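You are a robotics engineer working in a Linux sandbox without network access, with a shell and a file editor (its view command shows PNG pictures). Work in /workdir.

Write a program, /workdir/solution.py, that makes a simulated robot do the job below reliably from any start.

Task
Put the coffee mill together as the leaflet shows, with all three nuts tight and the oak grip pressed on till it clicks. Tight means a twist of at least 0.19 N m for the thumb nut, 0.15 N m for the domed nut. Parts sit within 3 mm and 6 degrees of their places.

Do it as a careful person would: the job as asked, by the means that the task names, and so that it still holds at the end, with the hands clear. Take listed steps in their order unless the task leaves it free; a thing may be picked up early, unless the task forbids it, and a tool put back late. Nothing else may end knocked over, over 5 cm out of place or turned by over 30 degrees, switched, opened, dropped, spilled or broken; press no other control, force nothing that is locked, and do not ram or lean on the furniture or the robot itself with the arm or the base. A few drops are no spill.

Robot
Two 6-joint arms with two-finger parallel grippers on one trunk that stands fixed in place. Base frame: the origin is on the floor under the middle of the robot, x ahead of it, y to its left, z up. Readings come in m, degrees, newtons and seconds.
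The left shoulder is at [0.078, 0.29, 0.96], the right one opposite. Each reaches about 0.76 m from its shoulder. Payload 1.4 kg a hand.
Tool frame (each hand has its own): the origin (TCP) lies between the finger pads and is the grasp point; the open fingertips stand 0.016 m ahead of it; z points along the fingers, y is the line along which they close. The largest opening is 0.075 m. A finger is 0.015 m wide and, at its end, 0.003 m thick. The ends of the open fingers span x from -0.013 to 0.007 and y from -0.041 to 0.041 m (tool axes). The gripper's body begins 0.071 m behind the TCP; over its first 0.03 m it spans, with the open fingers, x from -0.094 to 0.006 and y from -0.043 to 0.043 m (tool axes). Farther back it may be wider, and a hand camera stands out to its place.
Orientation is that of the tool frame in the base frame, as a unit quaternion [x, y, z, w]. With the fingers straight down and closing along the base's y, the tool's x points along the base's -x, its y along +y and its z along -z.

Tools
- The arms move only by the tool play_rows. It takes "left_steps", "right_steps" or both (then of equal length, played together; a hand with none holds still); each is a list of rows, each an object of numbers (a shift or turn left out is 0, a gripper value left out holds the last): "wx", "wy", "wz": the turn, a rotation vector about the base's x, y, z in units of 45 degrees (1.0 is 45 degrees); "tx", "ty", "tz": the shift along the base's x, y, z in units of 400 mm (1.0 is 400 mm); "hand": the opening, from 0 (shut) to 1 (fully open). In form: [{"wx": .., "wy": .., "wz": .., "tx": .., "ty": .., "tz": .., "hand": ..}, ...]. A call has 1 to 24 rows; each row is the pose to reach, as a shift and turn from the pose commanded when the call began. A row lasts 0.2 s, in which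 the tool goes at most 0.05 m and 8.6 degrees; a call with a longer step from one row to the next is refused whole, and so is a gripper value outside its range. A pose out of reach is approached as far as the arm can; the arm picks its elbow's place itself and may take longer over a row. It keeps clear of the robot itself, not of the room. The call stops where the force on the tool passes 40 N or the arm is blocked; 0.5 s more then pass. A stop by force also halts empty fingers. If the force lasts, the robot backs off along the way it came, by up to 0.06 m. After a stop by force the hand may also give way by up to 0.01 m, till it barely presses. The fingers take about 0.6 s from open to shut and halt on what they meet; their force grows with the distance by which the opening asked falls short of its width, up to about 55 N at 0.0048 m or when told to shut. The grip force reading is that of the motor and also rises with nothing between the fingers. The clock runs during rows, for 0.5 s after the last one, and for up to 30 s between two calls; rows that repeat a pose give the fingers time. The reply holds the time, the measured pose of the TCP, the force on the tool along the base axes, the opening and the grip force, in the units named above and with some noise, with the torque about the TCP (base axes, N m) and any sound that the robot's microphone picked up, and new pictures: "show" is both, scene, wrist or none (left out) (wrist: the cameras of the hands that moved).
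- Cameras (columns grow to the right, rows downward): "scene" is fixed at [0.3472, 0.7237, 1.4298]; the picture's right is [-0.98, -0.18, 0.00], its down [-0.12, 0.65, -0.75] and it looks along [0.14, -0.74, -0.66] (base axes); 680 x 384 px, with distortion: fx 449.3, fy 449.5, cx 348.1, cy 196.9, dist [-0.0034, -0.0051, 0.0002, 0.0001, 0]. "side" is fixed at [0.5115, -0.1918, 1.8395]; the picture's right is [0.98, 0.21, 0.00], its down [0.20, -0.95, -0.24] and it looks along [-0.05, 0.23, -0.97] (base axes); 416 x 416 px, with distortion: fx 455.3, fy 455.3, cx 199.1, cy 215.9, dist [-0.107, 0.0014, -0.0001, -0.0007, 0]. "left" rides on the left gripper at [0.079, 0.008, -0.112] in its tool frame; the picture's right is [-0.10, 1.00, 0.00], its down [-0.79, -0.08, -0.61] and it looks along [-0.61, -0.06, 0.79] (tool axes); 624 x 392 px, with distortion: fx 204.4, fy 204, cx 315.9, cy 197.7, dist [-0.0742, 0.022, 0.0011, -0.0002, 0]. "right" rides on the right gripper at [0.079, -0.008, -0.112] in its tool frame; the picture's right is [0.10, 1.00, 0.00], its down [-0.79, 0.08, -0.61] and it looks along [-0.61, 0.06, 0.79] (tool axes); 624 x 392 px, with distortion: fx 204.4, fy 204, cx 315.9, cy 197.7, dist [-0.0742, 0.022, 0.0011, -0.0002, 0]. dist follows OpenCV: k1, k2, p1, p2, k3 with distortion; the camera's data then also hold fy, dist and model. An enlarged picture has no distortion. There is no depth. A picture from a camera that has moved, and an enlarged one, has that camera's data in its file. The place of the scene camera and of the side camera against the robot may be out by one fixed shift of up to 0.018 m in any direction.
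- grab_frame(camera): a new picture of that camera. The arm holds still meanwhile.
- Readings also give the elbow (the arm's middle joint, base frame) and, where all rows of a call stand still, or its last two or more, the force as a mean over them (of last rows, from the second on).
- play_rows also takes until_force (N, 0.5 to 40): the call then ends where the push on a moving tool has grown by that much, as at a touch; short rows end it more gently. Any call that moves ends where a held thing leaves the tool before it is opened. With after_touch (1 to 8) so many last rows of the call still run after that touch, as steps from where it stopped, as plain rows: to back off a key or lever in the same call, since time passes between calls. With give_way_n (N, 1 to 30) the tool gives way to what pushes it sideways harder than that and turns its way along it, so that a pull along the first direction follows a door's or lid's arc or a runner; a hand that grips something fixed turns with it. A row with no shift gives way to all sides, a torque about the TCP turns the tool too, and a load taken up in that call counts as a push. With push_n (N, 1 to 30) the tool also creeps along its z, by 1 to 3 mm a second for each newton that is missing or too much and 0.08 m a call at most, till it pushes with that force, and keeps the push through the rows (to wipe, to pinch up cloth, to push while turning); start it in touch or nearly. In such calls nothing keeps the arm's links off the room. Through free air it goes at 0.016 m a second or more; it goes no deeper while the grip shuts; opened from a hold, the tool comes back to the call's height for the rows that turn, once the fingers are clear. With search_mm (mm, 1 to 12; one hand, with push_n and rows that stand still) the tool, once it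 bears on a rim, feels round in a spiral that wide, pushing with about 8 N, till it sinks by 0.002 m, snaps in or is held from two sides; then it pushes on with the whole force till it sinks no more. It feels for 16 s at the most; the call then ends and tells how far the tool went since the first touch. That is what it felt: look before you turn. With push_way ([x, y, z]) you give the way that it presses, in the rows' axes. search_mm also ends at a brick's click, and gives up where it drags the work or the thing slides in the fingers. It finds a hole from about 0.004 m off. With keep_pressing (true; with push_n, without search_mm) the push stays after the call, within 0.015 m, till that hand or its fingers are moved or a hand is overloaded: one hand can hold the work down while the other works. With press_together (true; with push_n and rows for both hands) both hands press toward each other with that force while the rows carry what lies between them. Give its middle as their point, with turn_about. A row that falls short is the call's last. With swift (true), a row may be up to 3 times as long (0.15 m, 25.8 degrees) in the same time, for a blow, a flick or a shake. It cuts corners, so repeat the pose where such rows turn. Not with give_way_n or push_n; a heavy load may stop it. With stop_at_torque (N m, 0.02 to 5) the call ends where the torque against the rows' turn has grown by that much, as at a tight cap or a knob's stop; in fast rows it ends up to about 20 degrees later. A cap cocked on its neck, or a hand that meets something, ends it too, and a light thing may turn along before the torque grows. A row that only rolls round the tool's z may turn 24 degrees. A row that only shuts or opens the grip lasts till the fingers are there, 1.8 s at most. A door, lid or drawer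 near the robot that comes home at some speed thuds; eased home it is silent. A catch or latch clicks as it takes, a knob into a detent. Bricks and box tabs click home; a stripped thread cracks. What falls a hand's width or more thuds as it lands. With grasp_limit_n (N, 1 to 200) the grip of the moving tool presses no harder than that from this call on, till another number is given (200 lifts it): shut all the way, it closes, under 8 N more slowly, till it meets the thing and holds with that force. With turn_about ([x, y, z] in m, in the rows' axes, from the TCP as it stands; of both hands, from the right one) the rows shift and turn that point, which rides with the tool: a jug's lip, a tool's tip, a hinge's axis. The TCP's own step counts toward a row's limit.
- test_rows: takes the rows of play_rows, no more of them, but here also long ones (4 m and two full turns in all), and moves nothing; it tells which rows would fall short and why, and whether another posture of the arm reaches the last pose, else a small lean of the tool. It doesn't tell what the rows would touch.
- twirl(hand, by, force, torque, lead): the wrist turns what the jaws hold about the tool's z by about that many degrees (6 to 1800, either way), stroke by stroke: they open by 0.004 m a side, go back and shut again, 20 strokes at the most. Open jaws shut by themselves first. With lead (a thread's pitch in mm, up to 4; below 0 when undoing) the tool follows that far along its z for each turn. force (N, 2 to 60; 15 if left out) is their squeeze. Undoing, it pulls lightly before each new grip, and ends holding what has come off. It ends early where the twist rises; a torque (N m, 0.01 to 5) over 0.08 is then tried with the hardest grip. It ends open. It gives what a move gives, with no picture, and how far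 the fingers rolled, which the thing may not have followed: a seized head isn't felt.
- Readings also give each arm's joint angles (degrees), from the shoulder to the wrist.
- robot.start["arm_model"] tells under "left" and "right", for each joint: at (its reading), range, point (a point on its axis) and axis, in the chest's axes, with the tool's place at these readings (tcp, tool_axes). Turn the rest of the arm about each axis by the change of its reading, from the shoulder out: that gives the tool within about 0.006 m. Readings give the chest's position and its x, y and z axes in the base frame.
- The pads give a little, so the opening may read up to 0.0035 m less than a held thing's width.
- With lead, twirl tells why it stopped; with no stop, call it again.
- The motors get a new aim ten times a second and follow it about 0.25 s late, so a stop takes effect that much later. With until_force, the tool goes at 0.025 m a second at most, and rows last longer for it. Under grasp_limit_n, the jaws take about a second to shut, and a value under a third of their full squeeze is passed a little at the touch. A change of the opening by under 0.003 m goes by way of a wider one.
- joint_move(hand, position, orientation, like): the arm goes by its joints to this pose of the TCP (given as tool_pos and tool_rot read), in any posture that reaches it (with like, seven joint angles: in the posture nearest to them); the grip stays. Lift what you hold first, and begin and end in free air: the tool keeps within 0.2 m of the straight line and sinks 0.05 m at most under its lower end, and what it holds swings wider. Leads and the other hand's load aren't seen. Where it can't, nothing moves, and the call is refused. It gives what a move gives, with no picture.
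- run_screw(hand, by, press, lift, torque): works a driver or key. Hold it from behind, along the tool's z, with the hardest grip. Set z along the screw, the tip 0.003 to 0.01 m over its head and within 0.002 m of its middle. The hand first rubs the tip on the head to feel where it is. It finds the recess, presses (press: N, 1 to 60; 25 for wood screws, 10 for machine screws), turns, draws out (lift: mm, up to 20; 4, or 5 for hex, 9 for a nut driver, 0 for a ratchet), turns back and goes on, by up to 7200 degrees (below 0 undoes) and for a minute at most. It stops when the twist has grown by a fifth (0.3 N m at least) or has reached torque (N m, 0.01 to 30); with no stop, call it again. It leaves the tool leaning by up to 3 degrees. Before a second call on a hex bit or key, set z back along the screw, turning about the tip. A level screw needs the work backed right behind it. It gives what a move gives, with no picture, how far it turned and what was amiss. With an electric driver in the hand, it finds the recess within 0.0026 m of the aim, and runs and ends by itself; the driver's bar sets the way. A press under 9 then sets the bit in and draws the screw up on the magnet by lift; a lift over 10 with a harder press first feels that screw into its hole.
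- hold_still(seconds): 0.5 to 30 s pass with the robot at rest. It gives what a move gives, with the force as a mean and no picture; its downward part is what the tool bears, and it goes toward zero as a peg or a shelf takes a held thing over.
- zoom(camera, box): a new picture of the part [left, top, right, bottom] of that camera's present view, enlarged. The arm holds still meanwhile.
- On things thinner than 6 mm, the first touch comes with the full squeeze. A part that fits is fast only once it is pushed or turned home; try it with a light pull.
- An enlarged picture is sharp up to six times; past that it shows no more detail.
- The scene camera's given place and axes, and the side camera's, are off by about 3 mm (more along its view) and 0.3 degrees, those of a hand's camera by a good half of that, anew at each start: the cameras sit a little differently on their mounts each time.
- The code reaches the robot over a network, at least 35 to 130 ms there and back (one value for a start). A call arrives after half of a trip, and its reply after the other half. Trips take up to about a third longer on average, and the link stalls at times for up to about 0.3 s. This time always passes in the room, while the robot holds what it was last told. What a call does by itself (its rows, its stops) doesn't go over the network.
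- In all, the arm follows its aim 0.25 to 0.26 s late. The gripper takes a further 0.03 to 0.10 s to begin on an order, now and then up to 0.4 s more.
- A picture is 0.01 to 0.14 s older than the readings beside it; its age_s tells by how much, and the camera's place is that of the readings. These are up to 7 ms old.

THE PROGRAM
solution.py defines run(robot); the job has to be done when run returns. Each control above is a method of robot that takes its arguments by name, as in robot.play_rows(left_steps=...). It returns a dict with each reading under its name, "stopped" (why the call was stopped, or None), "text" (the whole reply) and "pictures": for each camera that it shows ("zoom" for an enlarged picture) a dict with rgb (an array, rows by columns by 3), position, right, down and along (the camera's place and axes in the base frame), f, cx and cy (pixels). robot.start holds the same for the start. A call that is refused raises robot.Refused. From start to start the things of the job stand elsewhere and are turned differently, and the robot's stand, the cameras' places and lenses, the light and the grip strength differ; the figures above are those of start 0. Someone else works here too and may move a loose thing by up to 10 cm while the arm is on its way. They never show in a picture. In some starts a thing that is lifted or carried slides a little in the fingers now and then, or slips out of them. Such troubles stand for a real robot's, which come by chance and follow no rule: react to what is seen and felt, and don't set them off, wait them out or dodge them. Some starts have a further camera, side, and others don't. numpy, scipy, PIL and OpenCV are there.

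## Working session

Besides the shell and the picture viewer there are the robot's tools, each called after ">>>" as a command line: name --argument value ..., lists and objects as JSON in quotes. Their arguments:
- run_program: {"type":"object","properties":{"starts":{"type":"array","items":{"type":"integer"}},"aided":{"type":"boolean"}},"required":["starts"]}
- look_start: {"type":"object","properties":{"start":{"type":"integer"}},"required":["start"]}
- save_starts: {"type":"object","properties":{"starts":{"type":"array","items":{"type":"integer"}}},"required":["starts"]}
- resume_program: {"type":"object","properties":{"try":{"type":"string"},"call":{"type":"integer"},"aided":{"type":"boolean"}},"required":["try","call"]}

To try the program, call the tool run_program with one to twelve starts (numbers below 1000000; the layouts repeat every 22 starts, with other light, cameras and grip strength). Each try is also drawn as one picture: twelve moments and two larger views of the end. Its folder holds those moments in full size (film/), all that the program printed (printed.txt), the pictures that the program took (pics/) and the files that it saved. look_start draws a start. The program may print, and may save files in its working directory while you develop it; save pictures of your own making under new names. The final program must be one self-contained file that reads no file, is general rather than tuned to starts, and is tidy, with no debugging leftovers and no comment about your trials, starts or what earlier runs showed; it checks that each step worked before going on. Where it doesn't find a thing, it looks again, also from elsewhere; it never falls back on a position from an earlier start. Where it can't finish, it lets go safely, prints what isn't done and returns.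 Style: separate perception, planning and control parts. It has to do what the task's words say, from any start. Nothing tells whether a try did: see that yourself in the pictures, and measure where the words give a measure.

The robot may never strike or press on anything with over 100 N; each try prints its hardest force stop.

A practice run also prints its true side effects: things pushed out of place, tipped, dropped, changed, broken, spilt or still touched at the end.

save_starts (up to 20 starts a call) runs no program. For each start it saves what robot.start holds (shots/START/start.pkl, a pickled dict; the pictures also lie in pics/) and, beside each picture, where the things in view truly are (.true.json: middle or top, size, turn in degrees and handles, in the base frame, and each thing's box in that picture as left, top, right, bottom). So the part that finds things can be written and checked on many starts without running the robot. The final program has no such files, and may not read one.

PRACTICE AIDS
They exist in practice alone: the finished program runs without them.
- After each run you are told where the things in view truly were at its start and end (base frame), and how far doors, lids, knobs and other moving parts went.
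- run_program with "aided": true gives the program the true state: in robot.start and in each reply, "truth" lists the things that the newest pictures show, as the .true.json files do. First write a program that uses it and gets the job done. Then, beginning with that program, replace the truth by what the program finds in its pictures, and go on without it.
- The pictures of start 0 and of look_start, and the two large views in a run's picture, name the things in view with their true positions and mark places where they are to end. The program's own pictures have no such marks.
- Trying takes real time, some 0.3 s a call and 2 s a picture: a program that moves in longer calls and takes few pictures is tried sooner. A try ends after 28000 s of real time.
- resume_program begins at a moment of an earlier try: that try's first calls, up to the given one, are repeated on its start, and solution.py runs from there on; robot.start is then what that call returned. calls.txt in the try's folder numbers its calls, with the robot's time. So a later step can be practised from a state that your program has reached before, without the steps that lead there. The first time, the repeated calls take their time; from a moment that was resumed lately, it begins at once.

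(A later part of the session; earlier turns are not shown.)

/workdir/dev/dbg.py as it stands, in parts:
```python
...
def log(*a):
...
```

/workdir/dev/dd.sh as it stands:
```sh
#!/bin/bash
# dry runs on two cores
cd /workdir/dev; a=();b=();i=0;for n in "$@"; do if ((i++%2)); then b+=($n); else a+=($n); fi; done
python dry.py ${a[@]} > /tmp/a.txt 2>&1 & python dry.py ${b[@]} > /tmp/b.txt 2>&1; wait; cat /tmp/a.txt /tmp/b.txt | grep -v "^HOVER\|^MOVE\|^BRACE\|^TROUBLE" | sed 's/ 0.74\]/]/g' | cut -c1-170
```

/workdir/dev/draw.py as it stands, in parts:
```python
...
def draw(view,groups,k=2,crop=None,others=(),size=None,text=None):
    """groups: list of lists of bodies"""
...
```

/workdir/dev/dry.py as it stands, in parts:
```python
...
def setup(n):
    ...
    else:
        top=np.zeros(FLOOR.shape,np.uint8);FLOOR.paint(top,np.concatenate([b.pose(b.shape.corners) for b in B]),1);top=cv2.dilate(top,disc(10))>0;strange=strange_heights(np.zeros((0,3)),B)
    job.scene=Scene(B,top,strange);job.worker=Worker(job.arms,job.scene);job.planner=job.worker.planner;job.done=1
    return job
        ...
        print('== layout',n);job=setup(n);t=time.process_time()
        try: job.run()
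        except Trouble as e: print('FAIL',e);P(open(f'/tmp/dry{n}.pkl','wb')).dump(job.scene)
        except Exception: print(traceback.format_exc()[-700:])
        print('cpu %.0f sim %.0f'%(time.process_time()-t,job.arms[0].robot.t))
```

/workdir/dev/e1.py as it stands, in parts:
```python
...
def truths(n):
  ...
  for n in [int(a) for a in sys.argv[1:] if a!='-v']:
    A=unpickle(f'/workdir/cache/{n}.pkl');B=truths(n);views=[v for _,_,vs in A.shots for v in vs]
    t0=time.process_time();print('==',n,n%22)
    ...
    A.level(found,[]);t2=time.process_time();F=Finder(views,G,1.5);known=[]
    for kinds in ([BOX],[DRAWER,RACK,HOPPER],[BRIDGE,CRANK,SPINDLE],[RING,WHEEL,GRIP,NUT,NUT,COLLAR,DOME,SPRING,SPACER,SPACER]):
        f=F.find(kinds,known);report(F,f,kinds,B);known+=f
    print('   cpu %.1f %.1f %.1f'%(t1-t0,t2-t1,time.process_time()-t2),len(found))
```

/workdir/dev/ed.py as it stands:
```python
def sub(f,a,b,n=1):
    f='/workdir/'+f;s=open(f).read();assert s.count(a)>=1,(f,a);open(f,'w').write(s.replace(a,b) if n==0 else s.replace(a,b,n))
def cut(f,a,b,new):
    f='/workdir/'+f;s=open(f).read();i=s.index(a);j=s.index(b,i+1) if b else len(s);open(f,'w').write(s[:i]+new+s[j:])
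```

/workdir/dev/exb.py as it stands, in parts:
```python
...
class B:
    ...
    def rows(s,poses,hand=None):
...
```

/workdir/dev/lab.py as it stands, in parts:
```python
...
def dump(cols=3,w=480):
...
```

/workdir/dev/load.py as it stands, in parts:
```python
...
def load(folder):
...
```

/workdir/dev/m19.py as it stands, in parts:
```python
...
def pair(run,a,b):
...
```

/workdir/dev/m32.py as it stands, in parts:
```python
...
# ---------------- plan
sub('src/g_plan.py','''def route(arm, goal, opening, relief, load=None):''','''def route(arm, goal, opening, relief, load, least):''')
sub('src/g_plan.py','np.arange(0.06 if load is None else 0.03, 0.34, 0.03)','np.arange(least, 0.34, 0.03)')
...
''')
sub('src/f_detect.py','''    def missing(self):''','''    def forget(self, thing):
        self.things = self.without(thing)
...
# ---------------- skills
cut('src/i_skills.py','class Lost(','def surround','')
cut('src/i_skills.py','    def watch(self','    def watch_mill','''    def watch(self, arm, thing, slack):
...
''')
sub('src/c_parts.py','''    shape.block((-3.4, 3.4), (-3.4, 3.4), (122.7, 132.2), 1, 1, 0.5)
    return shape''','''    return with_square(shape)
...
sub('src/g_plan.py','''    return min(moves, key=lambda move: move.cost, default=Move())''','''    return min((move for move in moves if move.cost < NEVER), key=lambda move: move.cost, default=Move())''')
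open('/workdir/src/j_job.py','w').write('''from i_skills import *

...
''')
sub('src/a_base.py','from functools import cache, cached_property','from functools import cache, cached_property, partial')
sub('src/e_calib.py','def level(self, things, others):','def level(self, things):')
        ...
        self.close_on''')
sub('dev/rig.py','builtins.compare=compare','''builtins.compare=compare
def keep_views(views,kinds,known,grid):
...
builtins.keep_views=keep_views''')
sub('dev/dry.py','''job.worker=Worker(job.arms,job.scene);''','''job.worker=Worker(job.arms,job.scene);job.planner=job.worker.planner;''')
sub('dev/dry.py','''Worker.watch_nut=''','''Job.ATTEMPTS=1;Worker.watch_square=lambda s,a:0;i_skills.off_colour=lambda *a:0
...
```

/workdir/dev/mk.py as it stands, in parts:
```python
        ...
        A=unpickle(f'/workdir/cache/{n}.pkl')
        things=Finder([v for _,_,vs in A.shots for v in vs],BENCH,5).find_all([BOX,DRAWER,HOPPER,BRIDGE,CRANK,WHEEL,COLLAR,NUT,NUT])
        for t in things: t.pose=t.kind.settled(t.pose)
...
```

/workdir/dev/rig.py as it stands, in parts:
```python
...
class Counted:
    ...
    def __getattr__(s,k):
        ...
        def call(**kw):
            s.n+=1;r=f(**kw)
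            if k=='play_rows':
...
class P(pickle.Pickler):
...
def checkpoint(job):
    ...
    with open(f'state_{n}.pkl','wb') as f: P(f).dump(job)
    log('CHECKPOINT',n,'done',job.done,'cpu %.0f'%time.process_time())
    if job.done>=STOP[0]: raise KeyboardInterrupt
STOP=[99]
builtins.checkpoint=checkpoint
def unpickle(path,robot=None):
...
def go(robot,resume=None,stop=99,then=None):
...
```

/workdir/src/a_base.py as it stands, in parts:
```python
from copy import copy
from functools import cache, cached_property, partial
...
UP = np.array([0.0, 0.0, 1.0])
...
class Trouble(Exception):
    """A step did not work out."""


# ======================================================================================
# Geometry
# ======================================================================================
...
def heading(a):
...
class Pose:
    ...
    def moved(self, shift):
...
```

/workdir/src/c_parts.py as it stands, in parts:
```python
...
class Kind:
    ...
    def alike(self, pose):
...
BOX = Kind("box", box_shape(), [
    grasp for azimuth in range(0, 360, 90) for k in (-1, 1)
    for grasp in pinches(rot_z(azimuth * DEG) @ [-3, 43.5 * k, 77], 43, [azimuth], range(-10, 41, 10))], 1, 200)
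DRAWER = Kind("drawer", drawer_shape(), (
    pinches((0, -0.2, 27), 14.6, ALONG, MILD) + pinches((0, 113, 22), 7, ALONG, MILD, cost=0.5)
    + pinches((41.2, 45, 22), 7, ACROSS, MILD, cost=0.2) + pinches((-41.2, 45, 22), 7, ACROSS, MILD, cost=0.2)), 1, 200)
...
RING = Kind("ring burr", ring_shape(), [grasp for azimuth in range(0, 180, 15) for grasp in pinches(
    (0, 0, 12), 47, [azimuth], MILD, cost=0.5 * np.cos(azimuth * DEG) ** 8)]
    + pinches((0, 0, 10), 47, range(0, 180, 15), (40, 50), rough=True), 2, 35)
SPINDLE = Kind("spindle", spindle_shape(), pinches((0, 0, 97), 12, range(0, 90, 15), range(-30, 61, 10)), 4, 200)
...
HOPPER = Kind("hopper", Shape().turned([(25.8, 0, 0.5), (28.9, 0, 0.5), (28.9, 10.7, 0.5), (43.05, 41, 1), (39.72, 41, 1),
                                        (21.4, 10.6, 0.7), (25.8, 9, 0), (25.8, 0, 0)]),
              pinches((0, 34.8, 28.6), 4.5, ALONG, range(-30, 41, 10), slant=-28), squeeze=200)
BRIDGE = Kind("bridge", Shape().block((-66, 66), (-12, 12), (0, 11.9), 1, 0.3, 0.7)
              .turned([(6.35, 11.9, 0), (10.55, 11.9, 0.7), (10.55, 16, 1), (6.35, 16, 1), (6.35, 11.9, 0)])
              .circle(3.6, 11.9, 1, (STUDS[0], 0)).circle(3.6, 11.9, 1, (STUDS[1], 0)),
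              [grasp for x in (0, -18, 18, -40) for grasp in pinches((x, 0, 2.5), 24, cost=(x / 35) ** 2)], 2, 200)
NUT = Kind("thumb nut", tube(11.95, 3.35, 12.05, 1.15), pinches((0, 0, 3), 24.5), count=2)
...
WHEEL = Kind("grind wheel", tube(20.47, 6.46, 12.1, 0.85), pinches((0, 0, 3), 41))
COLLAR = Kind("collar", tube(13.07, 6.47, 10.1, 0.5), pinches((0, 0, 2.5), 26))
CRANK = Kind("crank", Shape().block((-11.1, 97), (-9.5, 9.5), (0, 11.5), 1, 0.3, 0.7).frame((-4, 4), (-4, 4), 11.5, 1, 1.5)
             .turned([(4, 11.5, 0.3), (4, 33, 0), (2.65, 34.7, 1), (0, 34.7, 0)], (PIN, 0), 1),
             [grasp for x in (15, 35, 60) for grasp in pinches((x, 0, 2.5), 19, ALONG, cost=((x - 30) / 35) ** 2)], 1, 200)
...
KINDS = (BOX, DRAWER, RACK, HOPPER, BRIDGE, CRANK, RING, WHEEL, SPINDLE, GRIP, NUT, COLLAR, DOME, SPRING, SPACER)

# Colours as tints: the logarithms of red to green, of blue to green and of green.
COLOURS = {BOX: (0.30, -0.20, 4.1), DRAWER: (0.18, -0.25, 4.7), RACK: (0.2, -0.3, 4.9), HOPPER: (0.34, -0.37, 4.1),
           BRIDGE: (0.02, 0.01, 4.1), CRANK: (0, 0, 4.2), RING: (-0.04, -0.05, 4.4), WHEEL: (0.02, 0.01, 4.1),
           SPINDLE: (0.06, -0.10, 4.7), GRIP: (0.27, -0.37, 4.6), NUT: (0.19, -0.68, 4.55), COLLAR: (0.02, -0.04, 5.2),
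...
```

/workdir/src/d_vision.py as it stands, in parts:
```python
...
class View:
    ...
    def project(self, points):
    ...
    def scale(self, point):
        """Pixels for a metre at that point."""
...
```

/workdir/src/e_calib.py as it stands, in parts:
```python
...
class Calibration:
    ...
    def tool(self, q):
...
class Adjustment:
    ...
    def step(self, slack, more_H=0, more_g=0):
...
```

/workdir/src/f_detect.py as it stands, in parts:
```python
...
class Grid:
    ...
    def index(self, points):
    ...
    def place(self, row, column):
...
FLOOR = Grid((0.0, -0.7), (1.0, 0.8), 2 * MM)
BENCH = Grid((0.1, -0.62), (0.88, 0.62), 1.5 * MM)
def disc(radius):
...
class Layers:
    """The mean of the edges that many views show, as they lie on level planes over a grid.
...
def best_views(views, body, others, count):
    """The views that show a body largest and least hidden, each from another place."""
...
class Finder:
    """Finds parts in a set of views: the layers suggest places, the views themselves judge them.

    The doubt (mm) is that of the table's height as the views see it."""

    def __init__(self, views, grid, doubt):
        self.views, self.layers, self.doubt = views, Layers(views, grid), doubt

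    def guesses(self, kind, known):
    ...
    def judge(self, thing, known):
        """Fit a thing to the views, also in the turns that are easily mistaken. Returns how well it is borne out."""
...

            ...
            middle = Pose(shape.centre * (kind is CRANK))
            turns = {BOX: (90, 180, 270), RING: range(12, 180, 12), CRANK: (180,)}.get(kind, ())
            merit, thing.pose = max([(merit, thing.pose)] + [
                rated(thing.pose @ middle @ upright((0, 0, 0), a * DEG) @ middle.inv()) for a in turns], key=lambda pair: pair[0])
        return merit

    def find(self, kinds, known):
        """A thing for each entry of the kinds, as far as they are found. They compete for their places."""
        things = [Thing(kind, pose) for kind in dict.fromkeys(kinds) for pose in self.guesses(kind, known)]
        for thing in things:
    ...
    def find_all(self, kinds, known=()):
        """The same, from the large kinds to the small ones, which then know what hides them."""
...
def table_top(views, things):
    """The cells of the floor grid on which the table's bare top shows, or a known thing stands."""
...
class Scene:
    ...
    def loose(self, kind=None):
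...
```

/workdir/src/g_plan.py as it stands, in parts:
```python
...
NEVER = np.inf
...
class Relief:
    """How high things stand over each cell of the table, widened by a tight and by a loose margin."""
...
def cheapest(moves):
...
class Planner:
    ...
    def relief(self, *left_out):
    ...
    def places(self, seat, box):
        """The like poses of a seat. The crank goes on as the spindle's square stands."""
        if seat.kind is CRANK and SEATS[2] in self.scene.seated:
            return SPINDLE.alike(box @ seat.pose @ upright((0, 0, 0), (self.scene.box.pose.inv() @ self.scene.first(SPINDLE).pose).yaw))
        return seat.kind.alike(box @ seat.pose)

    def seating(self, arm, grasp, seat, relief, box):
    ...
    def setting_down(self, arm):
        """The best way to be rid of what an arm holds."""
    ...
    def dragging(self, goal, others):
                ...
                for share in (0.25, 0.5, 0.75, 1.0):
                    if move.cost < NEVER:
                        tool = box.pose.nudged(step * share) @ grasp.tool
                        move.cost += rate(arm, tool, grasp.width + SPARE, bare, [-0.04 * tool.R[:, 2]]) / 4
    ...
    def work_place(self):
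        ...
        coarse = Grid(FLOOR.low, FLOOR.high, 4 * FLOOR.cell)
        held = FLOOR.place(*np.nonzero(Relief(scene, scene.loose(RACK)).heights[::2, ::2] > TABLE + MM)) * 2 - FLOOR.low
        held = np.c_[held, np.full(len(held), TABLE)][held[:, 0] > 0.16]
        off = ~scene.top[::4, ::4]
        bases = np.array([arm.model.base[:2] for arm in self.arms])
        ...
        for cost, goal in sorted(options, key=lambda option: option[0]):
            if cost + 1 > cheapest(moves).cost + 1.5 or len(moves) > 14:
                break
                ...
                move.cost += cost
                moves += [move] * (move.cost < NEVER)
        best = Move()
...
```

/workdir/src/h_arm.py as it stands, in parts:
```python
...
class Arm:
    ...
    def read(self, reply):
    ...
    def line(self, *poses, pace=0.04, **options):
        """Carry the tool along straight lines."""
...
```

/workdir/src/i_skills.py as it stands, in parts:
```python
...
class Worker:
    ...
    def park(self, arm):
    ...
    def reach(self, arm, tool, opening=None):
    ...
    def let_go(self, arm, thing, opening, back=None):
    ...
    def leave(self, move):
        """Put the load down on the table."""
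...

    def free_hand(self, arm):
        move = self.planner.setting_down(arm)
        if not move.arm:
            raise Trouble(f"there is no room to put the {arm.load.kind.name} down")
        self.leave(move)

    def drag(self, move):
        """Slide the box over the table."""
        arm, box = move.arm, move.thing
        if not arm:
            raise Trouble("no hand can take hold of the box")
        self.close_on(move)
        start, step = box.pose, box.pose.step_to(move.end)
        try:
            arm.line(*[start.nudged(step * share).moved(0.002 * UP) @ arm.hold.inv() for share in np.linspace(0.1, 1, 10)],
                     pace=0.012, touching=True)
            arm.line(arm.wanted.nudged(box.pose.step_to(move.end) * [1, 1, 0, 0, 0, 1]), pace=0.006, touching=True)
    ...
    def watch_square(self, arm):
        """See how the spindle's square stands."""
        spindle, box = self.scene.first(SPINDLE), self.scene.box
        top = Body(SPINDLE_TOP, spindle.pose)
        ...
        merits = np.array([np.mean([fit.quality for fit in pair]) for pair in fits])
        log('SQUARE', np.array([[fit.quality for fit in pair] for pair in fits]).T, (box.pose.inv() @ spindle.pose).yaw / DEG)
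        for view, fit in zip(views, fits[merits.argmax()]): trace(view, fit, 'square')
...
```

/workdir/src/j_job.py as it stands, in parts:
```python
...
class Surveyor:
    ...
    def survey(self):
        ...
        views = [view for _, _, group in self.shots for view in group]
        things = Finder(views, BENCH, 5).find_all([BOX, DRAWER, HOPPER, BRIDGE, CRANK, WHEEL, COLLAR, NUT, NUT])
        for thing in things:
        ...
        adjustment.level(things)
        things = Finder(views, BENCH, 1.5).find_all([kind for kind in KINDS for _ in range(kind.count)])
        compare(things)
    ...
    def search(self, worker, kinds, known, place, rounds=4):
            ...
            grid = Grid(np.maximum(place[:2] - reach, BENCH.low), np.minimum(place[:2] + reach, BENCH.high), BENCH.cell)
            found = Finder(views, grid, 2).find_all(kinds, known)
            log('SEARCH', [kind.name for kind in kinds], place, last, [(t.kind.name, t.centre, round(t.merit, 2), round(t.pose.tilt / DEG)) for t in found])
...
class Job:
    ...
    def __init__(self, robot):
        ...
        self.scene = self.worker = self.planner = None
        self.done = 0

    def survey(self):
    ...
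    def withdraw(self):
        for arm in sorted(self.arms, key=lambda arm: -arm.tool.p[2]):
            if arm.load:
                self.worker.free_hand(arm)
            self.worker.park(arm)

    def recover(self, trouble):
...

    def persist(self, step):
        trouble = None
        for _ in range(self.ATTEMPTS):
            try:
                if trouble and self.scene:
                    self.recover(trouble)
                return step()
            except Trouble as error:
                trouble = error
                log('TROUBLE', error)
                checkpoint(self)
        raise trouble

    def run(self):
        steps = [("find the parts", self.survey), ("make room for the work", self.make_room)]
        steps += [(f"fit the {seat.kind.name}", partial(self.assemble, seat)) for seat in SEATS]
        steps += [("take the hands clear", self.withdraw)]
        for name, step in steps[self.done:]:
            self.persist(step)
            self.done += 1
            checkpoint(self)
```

```bash
cd /workdir/dev; cat > /tmp/e.py <<'E'
from ed import *
g='src/g_plan.py'
sub(g,'''                moves += [move] * (move.cost < NEVER)''','''                if move.cost < NEVER:
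                    moves.append(move)''')
sub(g,"if cost + 1 > cheapest(moves).cost + 1.5 or","if cost > cheapest(moves).cost + 0.5 or")
sub(g,'''        held = FLOOR.place(*np.nonzero(Relief(scene, scene.loose(RACK)).heights[::2, ::2] > TABLE + MM)) * 2 - FLOOR.low
        held = np.c_[held, np.full(len(held), TABLE)][held[:, 0] > 0.16]
''','''        high = (Relief(scene, scene.loose(RACK)).heights > TABLE + MM).astype(np.uint8)
        held = np.pad(FLOOR.place(*np.nonzero(high - cv2.erode(high, disc(1)))), ((0, 0), (0, 1)), constant_values=TABLE)
''')
E
./py /tmp/e.py; ./dd.sh 10 12 5 3
```

```text
== layout 10
work place 4.85 left [0.36 0.15] -143.00 from [0.5  0.04] -98.00
SHIFT drawer 1.01 left  [0.32 0.26] [0.38 0.46] lean 0.26 tilt 0.00
SHIFT crank 0.48 left  [0.38 0.06] [0.54 0.29] lean 20.00 tilt 0.00
FAIL the spacer is not in its place
cpu 20 sim 202
== layout 5
work place 5.51 left [0.32 0.15] 106.00 from [0.48 0.27] 136.00
SHIFT grind wheel 0.08 left  [0.32 0.22] [0.43 0.04] lean 0.26 tilt 0.00
SHIFT oak grip 0.20 left  [0.41 0.18] [0.35 0.32] lean 10.00 tilt 0.00
SHIFT spring 1.73 left  [0.46 0.12] [0.48 0.08] lean 10.00 tilt 0.00
SHIFT bridge 3.66 right rake [ 0.71 -0.04 ] [ 0.64 -0.07 ] lean 46.00 tilt 0.00
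SHIFT ring burr 1.95 right  [0.2  0.14] [0.34 0.02] lean 10.00 tilt 0.00
SHIFT drawer 1.34 left  [0.2  0.29] [0.44 0.3 ] lean 0.26 tilt 0.00
cpu 34 sim 612
== layout 12
work place 4.47 left [0.4  0.24] 122.00 from [0.46 0.16] 137.00
SHIFT ring burr 1.81 left  [0.57 0.26] [0.38 0.45] lean 10.00 tilt 0.00
SHIFT spacer 7.16 left rake [0.75 0.05] [0.76 0.13] lean 54.00 tilt 0.00
SHIFT spacer 4.10 left  [0.76 0.13] [0.42 0.1 ] lean 60.00 tilt 0.00
cpu 30 sim 558
== layout 3
work place 4.15 left [0.42 0.21] -65.00 from [0.39 0.2 ] -50.00
SHIFT domed nut 0.09 left  [0.26 0.07] [0.3  0.04] lean 0.26 tilt 0.00
SHIFT bridge 6.16 left rake [0.78 0.16] [0.76 0.17] lean 50.00 tilt 0.00
SHIFT bridge 6.17 left rake [0.76 0.17] [0.74 0.19] lean 54.00 tilt 0.00
SHIFT bridge 6.42 left rake [0.74 0.19] [0.73 0.21] lean 46.00 tilt 0.00
SHIFT bridge 6.15 left rake [0.73 0.21] [0.71 0.23] lean 54.00 tilt 0.00
cpu 32 sim 565
```

```bash
cd /workdir/dev; cat > /tmp/e.py <<'E'
from ed import *
g='src/g_plan.py'
sub(g,"        return seat.kind.alike(box @ seat.pose)\n","        return seat.kind.alike(box @ seat.pose)[:seat.kind.turns]\n")
sub(g,'''"""The like poses of a seat. The crank''','''"""The upright like poses of a seat. The crank''')
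cut('dev/e1.py',"    A=unpickle(","    for kinds in","    A=unpickle(f'/workdir/cache/L{n}.pkl');B=truths(n);views=[v for _,_,vs in A.shots for v in vs]\n    t0=t1=t2=time.process_time();print('==',n,n%22);F=Finder(views,G,1.5);known=[]\n")
sub('dev/e1.py',",len(found))",",len(known))")
E
./py /tmp/e.py; (./dd.sh 10 | tail -4) & ./py e1.py 11 -v; wait; sed -n 95,227p ../src/d_vision.py
```

```text
work place 4.85 left [0.36 0.15] -143.00 from [0.5  0.04] -98.00
SHIFT drawer 1.01 left  [0.32 0.26] [0.38 0.46] lean 0.26 tilt 0.00
SHIFT crank 0.48 left  [0.38 0.06] [0.54 0.29] lean 20.00 tilt 0.00
cpu 25 sim 563
== 11 11
   ok  box m0.79 d0.9 z0.5 dy-1 || rival m-0.31 d247.7 z-1.5[0.48 0.28] 
   ok  drawer m0.73 d1.9 z0.4 dy0 || rival m0.34 d29.7 z0.3[0.51 0.31] 
   ok  rack m0.75 d2.4 z2.1 dy0 || rival m0.53 d51.3 z1.7[ 0.55 -0.2 ] 
   ok  hopper m0.92 d2.0 z-0.0 dy0 || rival m0.20 d725.6 z-0.4[ 0.66 -0.47] 
   ok  bridge m0.92 d1.7 z-0.0 dy-1 || rival m0.35 d513.8 z-0.4[0.76 0.27] 
   BAD crank m0.63 d2.7 z-0.9 dy180 || rival m0.37 d414.3 z-0.3[0.76 0.26] ['true', 'm0.63 d2.7 z-0.9']
   BAD spindle m0.50 d328.3 z15.5 dy0 || rival m0.50 d328.3 z15.5[0.74 0.17] ['true', 'm0.46 d2.4 z9.0']
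   ok  ring burr m0.84 d2.2 z-0.4 dy-1 || rival m0.26 d685.8 z-0.4[ 0.46 -0.51] 
   ok  grind wheel m0.68 d0.9 z0.1 dy0 || rival m0.26 d350.9 z0.1[ 0.59 -0.45] 
   ok  oak grip m0.82 d2.1 z0.0 dy0 || rival m0.50 d585.8 z-0.1[0.64 0.52] 
   ok  thumb nut m0.86 d1.8 z0.3 | m0.86 d1.5 z0.1 dy0 || rival m0.56 d539.2 z-0.1[0.57 0.49] 
   ok  collar m0.90 d2.2 z0.1 dy0 || rival m0.55 d622.1 z0.6[0.75 0.3 ] 
   ok  domed nut m0.67 d1.7 z0.3 dy0 || rival m0.44 d79.0 z9.4[ 0.34 -0.16] 
   BAD spring m0.60 d338.5 z0.3 dy0 || rival m0.60 d338.5 z0.3[0.75 0.3 ] ['true']
   ok  spacer m0.87 d1.0 z-0.1 | m0.87 d1.7 z0.1 dy0 || rival m0.37 d831.5 z7.8[0.62 0.55] 
   cpu 0.0 0.0 47.6 17
    return image


class Outline:
    """The edge points of some bodies that a view shows."""

    def __init__(self, bodies, view, others=()):
        rows = np.concatenate([body.contour(view.pose.p) for body in bodies])
        rows = rows[view.sees(rows[:, :3], [*bodies, *others])]
        self.points, self.pixels, self.flow = rows[:, :3], view.project(rows[:, :3]), view.flow(rows[:, :3])
        along = np.einsum("nij,nj->ni", self.flow, rows[:, 3:6])
        length = np.linalg.norm(along, axis=1) / np.maximum(np.linalg.norm(self.flow, axis=(1, 2)), 1e-9)
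        self.weight = rows[:, 6] * np.clip(2 * length, 0, 1)
        self.tangent = unit(along)
        self.normal = self.tangent[:, ::-1] * [1, -1]

    def template(self):
        x, y = self.normal.T
        return np.c_[x * x - y * y, 2 * x * y] * (self.weight / self.weight.sum())[:, None]

    def jacobian(self, pivot):
        """How far each point moves across its edge with a shift, and a turn about the pivot."""
        across = np.einsum("ni,nij->nj", self.normal, self.flow)
        return np.c_[across, np.cross(self.points - pivot, across)]

    def peaks(self, view, reach):
        """Places and strengths of the edges that the picture shows across each point."""
        steps = np.arange(-reach - 1, reach + 1.1, 0.5)
        across = self.pixels[:, None] + steps[:, None] * self.normal[:, None]
        strips = view.sample(np.concatenate([across + k * self.tangent[:, None] for k in (-1.2, 0, 1.2)], 1))
        profile = strips.reshape(len(across), 3, len(steps), 3).mean(1)
        rise = np.linalg.norm(profile[:, 2:] - profile[:, :-2], axis=2)
        before, here, after = rise[:, :-2], rise[:, 1:-1], rise[:, 2:]
        peak = (here >= before) & (here > after)
        place = steps[2:-2] + 0.25 * (after - before) / np.maximum(2 * here - before - after, 1e-6)
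        return np.where(peak, place, 1e3), np.where(peak, here ** 2 / (here ** 2 + 8.0 ** 2), 0)


def spread(shift, turn, R=np.eye(3), lever=(0, 0, 0)):
    """Covariance of a pose from its errors along (mm) and about (degrees) axes R, from which it lies at the lever."""
    cov = np.zeros((6, 6))
    cov[:3, :3] = R @ np.diag((np.ones(3) * shift * MM) ** 2) @ R.T
    cov[3:, 3:] = R @ np.diag((np.ones(3) * turn * DEG) ** 2) @ R.T
    return carry(lever) @ cov @ carry(lever).T


class Fit:
    """The pose of a group of bodies, drawn from a first guess towards the edges in pictures.

    The quality is the share of the expected edges that were met."""

    def __init__(self, bodies, cov, others=()):
        self.guess = self.pose = bodies[0].pose
        self.members = [(body.shape, self.pose.inv() @ body.pose) for body in bodies]
        self.prior, self.cov, self.others = cov, cov, others
        self.quality = self.shown = 0.0

    @property
    def bodies(self):
        return [Body(shape, self.pose @ pose) for shape, pose in self.members]

    def slide(self, view):
        """Shift the outline over the picture to where it matches best."""
        outline = Outline(self.bodies, view, self.others)
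        if outline.weight.sum() < 3:
            return self
        flow = view.flow(outline.points.mean(0)[None])[0]
        cov = flow @ self.prior[:3, :3] @ flow.T
        reach = int(3 * np.sqrt(np.linalg.eigvalsh(cov)[-1])) + 2
        low = np.floor(outline.pixels.min(0)).astype(int)
        size = np.ceil(outline.pixels.max(0)).astype(int) - low + 1
        field = cv2.copyMakeBorder(view.field, reach, reach + 2, reach, reach + 2, cv2.BORDER_CONSTANT)
        field = field[low[1]:low[1] + size[1] + 1 + 2 * reach, low[0]:low[0] + size[0] + 1 + 2 * reach]
        score = cv2.matchTemplate(field, splat(outline.pixels - low, outline.template(), size), cv2.TM_CCORR)
        shifts = np.dstack(np.meshgrid(*[np.arange(-reach, reach + 1)] * 2))
        score = score - 0.008 * np.einsum("yxi,ij,yxj->yx", shifts, np.linalg.inv(cov + np.eye(2)), shifts)
        best = shifts[np.unravel_index(score.argmax(), score.shape)]
        self.pose = self.pose.moved(self.prior[:3, :3] @ flow.T @ np.linalg.solve(cov, best))
        return self

    def refine(self, views, reach=4, rounds=2):
        stiffness = np.linalg.inv(self.prior)
        for slack in np.geomspace(reach / 2, 0.9, rounds):
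            outlines = [(Outline(self.bodies, view, self.others), view) for view in views]
            outlines = [(o, view) for o, view in outlines if o.weight.sum() > 2]
            if not outlines:
                self.quality = self.shown = 0.0
                return self
            J = np.concatenate([o.jacobian(self.pose.p) for o, _ in outlines])
            weight = np.concatenate([o.weight for o, _ in outlines])
            place, strength = (np.concatenate(x) for x in zip(*[o.peaks(view, reach) for o, view in outlines]))
            trust = weight / weight.sum() * min(weight.sum(), 40) / 0.3 ** 2
            gone, step, rows = self.guess.step_to(self.pose), np.zeros(6), np.arange(len(J))
            for width in np.geomspace(slack, max(slack / 2, 0.7), 5):
                pull = strength / (1 + ((place - (J @ step)[:, None]) / width) ** 2) ** 2
                chosen = pull.argmax(1)
                w = trust * pull[rows, chosen]
                H = J.T * w @ J + stiffness
                step = np.linalg.solve(H, J.T @ (w * place[rows, chosen]) - stiffness @ gone)
            met = (strength * np.exp(-0.5 * (place - (J @ step)[:, None]) ** 2)).max(1)
            self.pose, self.cov = self.pose.nudged(step), np.linalg.inv(H)
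            self.quality, self.shown = float(met @ weight / weight.sum()), float(weight.sum())
        return self

    @property
    def merit(self):
        gone = self.guess.step_to(self.pose)
        return self.quality - 0.004 * gone @ np.linalg.solve(self.prior, gone)

    def starts(self, scale):
        """Turns away from the guess that the prior allows and that would lead to other edges."""
        radius = self.bodies[0].shape.radius
        sizes, axes = np.linalg.eigh(self.prior[3:, 3:])
        steps = [np.zeros(6)]
        for size, axis in zip(np.sqrt(sizes), axes.T):
            count = min(int(size * radius * scale / 1.5), 4)
            steps += [self.prior[:, 3:] @ axis / size * 2 * k / max(count, 1.3) for k in range(-count, count + 1) if k]
        return steps

    def locate(self, view):
        """Search a coarse copy of the picture, then refine in ever finer ones. Returns the best fit."""
        first = self.bodies[0]
        k = int(np.clip(first.shape.radius * view.scale(first.centre) / 35, 1, 4))
        levels = [view.shrunk(level) for level in sorted({k, max(k // 2, 1), 1}, reverse=True)]
        fits = []
        for step in self.starts(levels[0].scale(first.centre)):
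            fit = copy(self)
            fit.pose = self.pose.nudged(step)
            fit.slide(levels[0])
            for level in levels:
                fit.refine([level])
            fits.append(fit)
        return max(fits, key=lambda fit: fit.merit)
```

```bash
cd /workdir/dev; cat > /tmp/t.py <<'E'
from e1 import *
from draw import draw
A=unpickle('/workdir/cache/L11.pkl');B=truths(11);views=[v for _,_,vs in A.shots for v in vs]
F=Finder(views,G,1.5);known=F.find_all([BOX,DRAWER,RACK,HOPPER])
f=F.find([CRANK,SPINDLE,SPRING],known);rows=[]
tc=[b for b in B if b.kind is CRANK][0];print(tc.pose.p,tc.pose.yaw/DEG,F.judge(tc,known),tc.pose.p,tc.pose.yaw/DEG)
for t in f+[tc]:
    vs=best_views(views,t,known,4);ims=[]
    print(t.kind.name,t.merit,t.pose.p,t.pose.yaw/DEG,[v.pose.p for v in vs],[round(v.scale(t.centre)) for v in vs])
    for v in vs:
        im=draw(v,[[t]],1,others=known);c=v.project(t.centre);r=max(t.shape.radius*v.scale(t.centre)*1.3,40)
        ims.append(cv2.resize(cv2.getRectSubPix(im,(int(2*r),)*2,tuple(map(float,c))),(300,300))[...,::-1])
    rows.append(np.hstack(ims+[ims[0]*0]*(4-len(ims))))
cv2.imwrite('v.png',np.vstack(rows))
E
./py /tmp/t.py
```

```text
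[0.39 0.05 0.74] 103.0 0.7483925186974069 [0.39 0.05 0.74] 102.83732208531886
crank 0.6315765619740976 [0.37 0.14 0.74] -77.2085296970475 [array([0.22, 0.16, 1.09]), array([0.24, 0.34, 1.13]), array([ 0.33, -0.04,  1.15]), array([0.49, 0.21, 1.09])] [1413, 1235, 1064, 1184]
spindle 0.5015066628392499 [0.73 0.24 0.76] -89.62285115586877 [array([0.28, 0.06, 1.07]), array([ 0.5 , -0.21,  1.1 ]), array([0.36, 0.23, 1.12]), array([ 0.23, -0.18,  1.13])] [1141, 1081, 831, 829]
spring 0.6380831924763894 [ 0.38 -0.09  0.74] 0.10580503322659351 [array([ 0.22, -0.15,  1.09]), array([ 0.25, -0.07,  1.1 ]), array([ 0.33, -0.04,  1.15]), array([ 0.23, -0.18,  1.13])] [1455, 1375, 1303, 1283]
crank 1.0 [0.39 0.05 0.74] 102.83732208531886 [array([0.22, 0.16, 1.09]), array([0.24, 0.34, 1.13]), array([ 0.33, -0.04,  1.15]), array([0.49, 0.21, 1.09])] [1413, 1234, 1065, 1183]
```

View /workdir/dev/v.png

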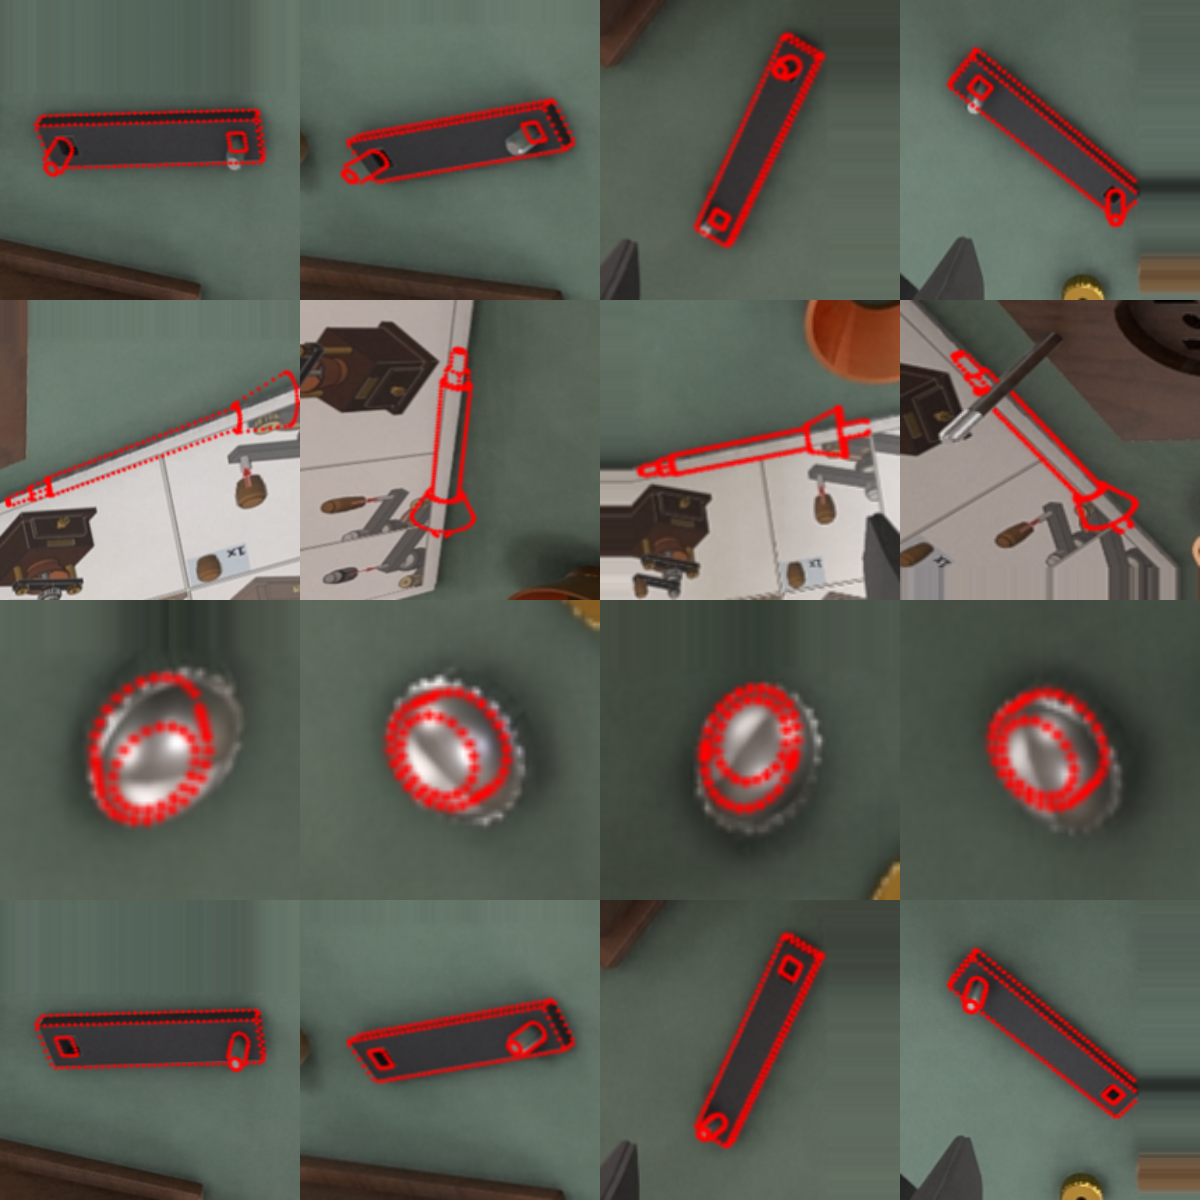

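```bash
cd /workdir/dev; cat > /tmp/e.py <<'E'
from ed import *
f='src/f_detect.py'
sub(f,'''    The doubt (mm) is that of the table's height as the views see it."""

    def __init__(self, views, grid, doubt):
        self.views, self.layers, self.doubt = views, Layers(views, grid), doubt
''','''    The doubt (mm) is that of the table's height as the views see it. Parts are expected on its top."""

    def __init__(self, views, grid, doubt, top):
        self.views, self.layers, self.doubt, self.top = views, Layers(views, grid), doubt, top
''')
sub(f,"turns = {BOX: (90, 180, 270), RING: range(12, 180, 12), CRANK: (180,)}.get(kind, ())","turns = {BOX: (0, 90, 180, 270), RING: range(0, 180, 12), CRANK: (0, 180)}.get(kind, ())")
sub(f,'''key=lambda pair: pair[0])
        return merit
''','''key=lambda pair: pair[0])
        if kind is SPINDLE and thing.pose.tilt < 20 * DEG:
            return merit + 0.2
        around = np.array([thing.centre + (shape.radius + 0.012) * heading(a) for a in np.arange(0, 360, 15) * DEG])
        return merit - 0.4 * max(0.0, 0.7 - self.top[FLOOR.index(around)].mean())
''')
j='src/j_job.py'
sub(j,"things = Finder(views, BENCH, 5).find_all(","things = Finder(views, BENCH, 5, np.ones(FLOOR.shape)).find_all(")
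sub(j,"things = Finder(views, BENCH, 1.5).find_all([kind for kind in KINDS for _ in range(kind.count)])","things = Finder(views, BENCH, 1.5, table_top(adjustment.views, things)).find_all(KIT)")
sub(j,"Finder(views, grid, 2).find_all","Finder(views, grid, 2, worker.scene.top).find_all")
sub('src/c_parts.py',"\n\n# Colours as tints","\nKIT = [kind for kind in KINDS for _ in range(kind.count)]\n\n# Colours as tints")
sub('dev/e1.py',"F=Finder(views,G,1.5)","F=Finder(views,G,1.5,table_top(A.views,[b for b in B if b.kind in(BOX,DRAWER,HOPPER,BRIDGE,CRANK,WHEEL,COLLAR,NUT)]))")
sub('dev/mk.py',"BENCH,5)","BENCH,5,np.ones(FLOOR.shape))")
E
./py /tmp/e.py; (./py e1.py 0 1 2 3 4 5 6 7 8 9 10 137 139 > /tmp/a.txt 2>&1 & ./py e1.py 11 12 13 14 15 16 17 18 19 20 21 141 142 > /tmp/b.txt 2>&1 ; wait; cat /tmp/a.txt /tmp/b.txt | grep -v cpu | cut -c1-150)
```

```text
Still running in the background as job /tmp/bash_jobs.1000/c4c6df9c50ef (pid 7719).
```

```bash
cd /workdir/dev; cat > build.py <<'E'
"""joins the modules into one file and strips the debug hooks"""
import ast,glob,re,sys
HOOKS={'log','trace','status','checkpoint','keep_survey','keep_views','compare'}
def hook(n):
    if isinstance(n,ast.Expr) and isinstance(n.value,ast.Call) and isinstance(n.value.func,ast.Name): return n.value.func.id in HOOKS
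    if isinstance(n,ast.Assign): return ast.unparse(n.targets[0])=='self.all'
    if isinstance(n,(ast.For,ast.If)): return all(map(hook,n.body)) and not n.orelse
    return False
parts=[open('/workdir/src/header.txt').read().rstrip()]
for f in sorted(glob.glob('/workdir/src/[a-z]_*.py')):
    s=open(f).read();L=s.split('\n');drop=set()
    for n in ast.walk(ast.parse(s)):
        if hook(n) or (isinstance(n,ast.ImportFrom) and re.match('[a-z]_',n.module)): drop|=set(range(n.lineno-1,n.end_lineno))
    parts.append('\n'.join(l for i,l in enumerate(L) if i not in drop).strip('\n'))
s=parts[0]+'\n\n'+'\n\n\n'.join(parts[1:])+'\n'
ast.parse(s);out=sys.argv[1] if len(sys.argv)>1 else '/workdir/final.py';open(out,'w').write(s)
T=ast.parse(s);names=[n.id for n in ast.walk(T) if isinstance(n,ast.Name) and isinstance(n.ctx,ast.Load)]+[n.attr for n in ast.walk(T) if isinstance(n,ast.Attribute) and isinstance(n.ctx,ast.Load)]
defs=[n.name for n in ast.walk(T) if isinstance(n,(ast.FunctionDef,ast.ClassDef))]+[n.id for n in ast.walk(T) if isinstance(n,ast.Name) and isinstance(n.ctx,ast.Store)]+[n.attr for n in ast.walk(T) if isinstance(n,ast.Attribute) and isinstance(n.ctx,ast.Store)]+[a.name for n in ast.walk(T) if isinstance(n,(ast.Import,ast.ImportFrom)) for a in n.names]
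print(len(s.split('\n')),'lines; longest',max(map(len,s.split('\n'))),'; unused:',sorted({d for d in defs if d not in names and not d.startswith('_')}))
for fn in ast.walk(T):
    if isinstance(fn,ast.FunctionDef):
        ld={n.id for n in ast.walk(fn) if isinstance(n,ast.Name) and isinstance(n.ctx,ast.Load)}
        u={n.id for n in ast.walk(fn) if isinstance(n,ast.Name) and isinstance(n.ctx,ast.Store)}|{a.arg for a in fn.args.args}
        u=u-ld-{'_','self'}
        if u: print('  unused in',fn.name,u)
E
cat > ../src/header.txt <<'E'
"""Puts a coffee mill together with two arms.

Perception fits edge models of the parts to the hand cameras' pictures, which also calibrate the arms.
Planning chooses the arm, the grasp and the way for each move, and a place for the box that both arms reach.
Control carries out the leaflet's steps, checks each one, and after a trouble looks again and goes on from there.
"""
E
cat > /tmp/e.py <<'E'
from ed import *
j='src/j_job.py'
sub(j,"        self.done = 0\n",'''        self.steps = [("find the parts", self.survey), ("make room for the work", self.make_room),
                      *((f"fit the {seat.kind.name}", partial(self.assemble, seat)) for seat in SEATS),
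                      ("take the hands clear", self.withdraw)]
''')
cut(j,"    def persist(self, step):",None,'''    def persist(self, step):
        """Try a step till it works. Returns the last trouble if it never does."""
        trouble = None
        for _ in range(self.ATTEMPTS):
            try:
                if trouble and self.scene:
                    self.recover(trouble)
                return step()
            except FAULTS as error:
                trouble = error
                log('TROUBLE', error, '' if isinstance(error, Trouble) else __import__('traceback').format_exc())
                checkpoint(self)
        return trouble

    def give_up(self):
        """Leave nothing in the hands, and the hands clear as far as they can get."""
        for arm in self.arms if self.worker else ():
            for action in (self.worker.free_hand, self.worker.lower, self.worker.park):
                with suppress(*FAULTS):
                    action(arm)

    def run(self):
        while self.steps:
            trouble = self.persist(self.steps[0][1])
            if trouble:
                self.give_up()
                print(f"Stopped, as {trouble}. Not done: {', '.join(name for name, _ in self.steps)}.")
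                return
            del self.steps[0]
            checkpoint(self)
        print("The mill is put together.")


def run(robot):
    Job(robot).run()
''')
sub(j,'''            if arm.load:
                self.worker.free_hand(arm)
            self.worker.park(arm)''','''            self.worker.park(arm)''')
sub(j,'''            if arm.load:
                worker.free_hand(arm)
''','''            worker.free_hand(arm)
''')
i='src/i_skills.py'
cut(i,"    def free_hand(self, arm):","    def drag(",'''    def free_hand(self, arm):
        """Put what the arm holds, if anything, on a free place of the table."""
        if arm.load:
            move = self.planner.setting_down(arm)
            if not move.arm:
                raise Trouble(f"there is no room to put the {arm.load.kind.name} down")
            self.leave(move)

    def lower(self, arm):
        """Let go of what the arm holds, if anything, on whatever lies beneath it."""
        if arm.load:
            heights, skin = self.planner.relief(arm.load).heights, arm.load.pose(arm.load.shape.skin)
            arm.line(arm.tool.moved(-UP * max((skin[:, 2] - heights[FLOOR.index(skin)]).min(), 0)), pace=0.01, touching=True)
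            self.let_go(arm, arm.load, arm.opening + SPARE)

''')
a='src/a_base.py'
sub(a,"from copy import copy","from contextlib import suppress\nfrom copy import copy")
sub(a,'''    """A step did not work out."""
''','''    """A step did not work out."""


FAULTS = (Trouble, ArithmeticError, LookupError, StopIteration, ValueError, cv2.error)
''')
r='dev/rig.py'
sub(r,"""    log('CHECKPOINT',n,'done',job.done,'cpu %.0f'%time.process_time())
    if job.done>=STOP[0]""","""    done=18-len(job.steps);log('CHECKPOINT',n,'done',done,'cpu %.0f'%time.process_time())
    if done>=STOP[0]""")
sub('dev/dry.py',"job.done=1","del job.steps[0]")
sub('dev/dry.py',"""        try: job.run()
        except Trouble as e: print('FAIL',e);P(open(f'/tmp/dry{n}.pkl','wb')).dump(job.scene)
""","""        try:
            job.run()
            if job.steps: P(open(f'/tmp/dry{n}.pkl','wb')).dump(job.scene)
""")
sub('dev/dd.sh','\\|^TROUBLE','')
E
./py /tmp/e.py; python build.py; cat /tmp/a.txt /tmp/b.txt | grep -v cpu | cut -c1-150
```

```text
2791 lines; longest 149 ; unused: ['numpy']
  unused in watch_square {'box'}
== 11 11
   BAD spring m0.54 d327.2 z10.2 dy0 || rival m0.54 d327.2 z10.2[ 0.34 -0.16] ['true']
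== 12 12
== 13 13
== 14 14
   ok  domed nut m0.55 d2.6 z0.4 dy0 || rival m0.43 d12.3 z12.2[0.3 0.1] 
== 15 15
   BAD oak grip  dy0 || rival m0.36 d455.2 z-0.1[0.64 0.53] ['true']
== 16 16
== 17 17
   ok  rack m0.63 d1.4 z1.4 dy-0 || rival m0.51 d51.6 z1.3[0.72 0.02] 
== 18 18
== 19 19
== 20 20
== 21 21
== 141 9
== 142 10
```

```bash
cat /tmp/a.txt | grep -v cpu | cut -c1-150; cd /workdir; sed -i 's/        spindle, box = self.scene.first(SPINDLE), self.scene.box/        spindle = self.scene.first(SPINDLE)/; s/, (box.pose.inv() @ spindle.pose).yaw \/ DEG)/, (self.scene.box.pose.inv() @ spindle.pose).yaw \/ DEG)/' src/i_skills.py; cat > solution.py <<'E'
import sys; sys.path[:0]=['/workdir/dev','/workdir/src']
from rig import *
def run(robot): go(robot,None)
E
df -h /workdir | tail -1; du -sh runs
```

```text
== 0 0
== 1 1
== 2 2
== 3 3
== 4 4
   ok  drawer m0.49 d2.6 z1.5 dy1 || rival m0.36 d27.1 z-0.9[0.38 0.3 ] 
== 5 5
== 6 6
== 7 7
== 8 8
== 9 9
== 10 10
== 137 5
== 139 7
   BAD domed nut  dy0 || rival m0.30 d282.0 z8.8[ 0.31 -0.33] ['true', 'm0.48 d2.2 z-0.2']
/dev/vda        252G  8.8G   73G  11% /
3.3G	runs
```

```bash
cd /workdir/dev; cat > /tmp/e.py <<'E'
from ed import *
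r='dev/rig.py'
sub(r,"    if done>=STOP[0]: raise KeyboardInterrupt","    SAME.append(done)\n    if done>=STOP[0] or SAME.count(done)>LIMIT[0]: raise KeyboardInterrupt")
sub(r,"STOP=[99]","STOP=[99];SAME=[];LIMIT=[5,50*60];T0=time.time()")
sub(r,"            s.n+=1;r=f(**kw)","            if time.time()-T0>LIMIT[1]: log('WALL');raise KeyboardInterrupt\n            s.n+=1;r=f(**kw)")
sub(r,"'cpu %.0f'%time.process_time())","'cpu %.0f wall %.0f'%(time.process_time(),time.time()-T0))")
E
./py /tmp/e.py; cat truth.py; ./dd.sh 20 | tail -3
```

```text
import json,glob,pickle,numpy as np
def things(s):
    T={}
    for f in glob.glob(f'/workdir/shots/{s%22}/pics/*.true.json'):
        for t in json.load(open(f))['things']:
            T[(t['name'],tuple(t['centre']))]=t
    return list(T.values())
def start(s): return pickle.load(open(f'/workdir/shots/{s}/start.pkl','rb'))
SHIFT thumb nut 0.16 right  [ 0.34 -0.07 ] [ 0.5  -0.09 ] lean 10.00 tilt 0.00
The mill is put together.
cpu 33 sim 578
```

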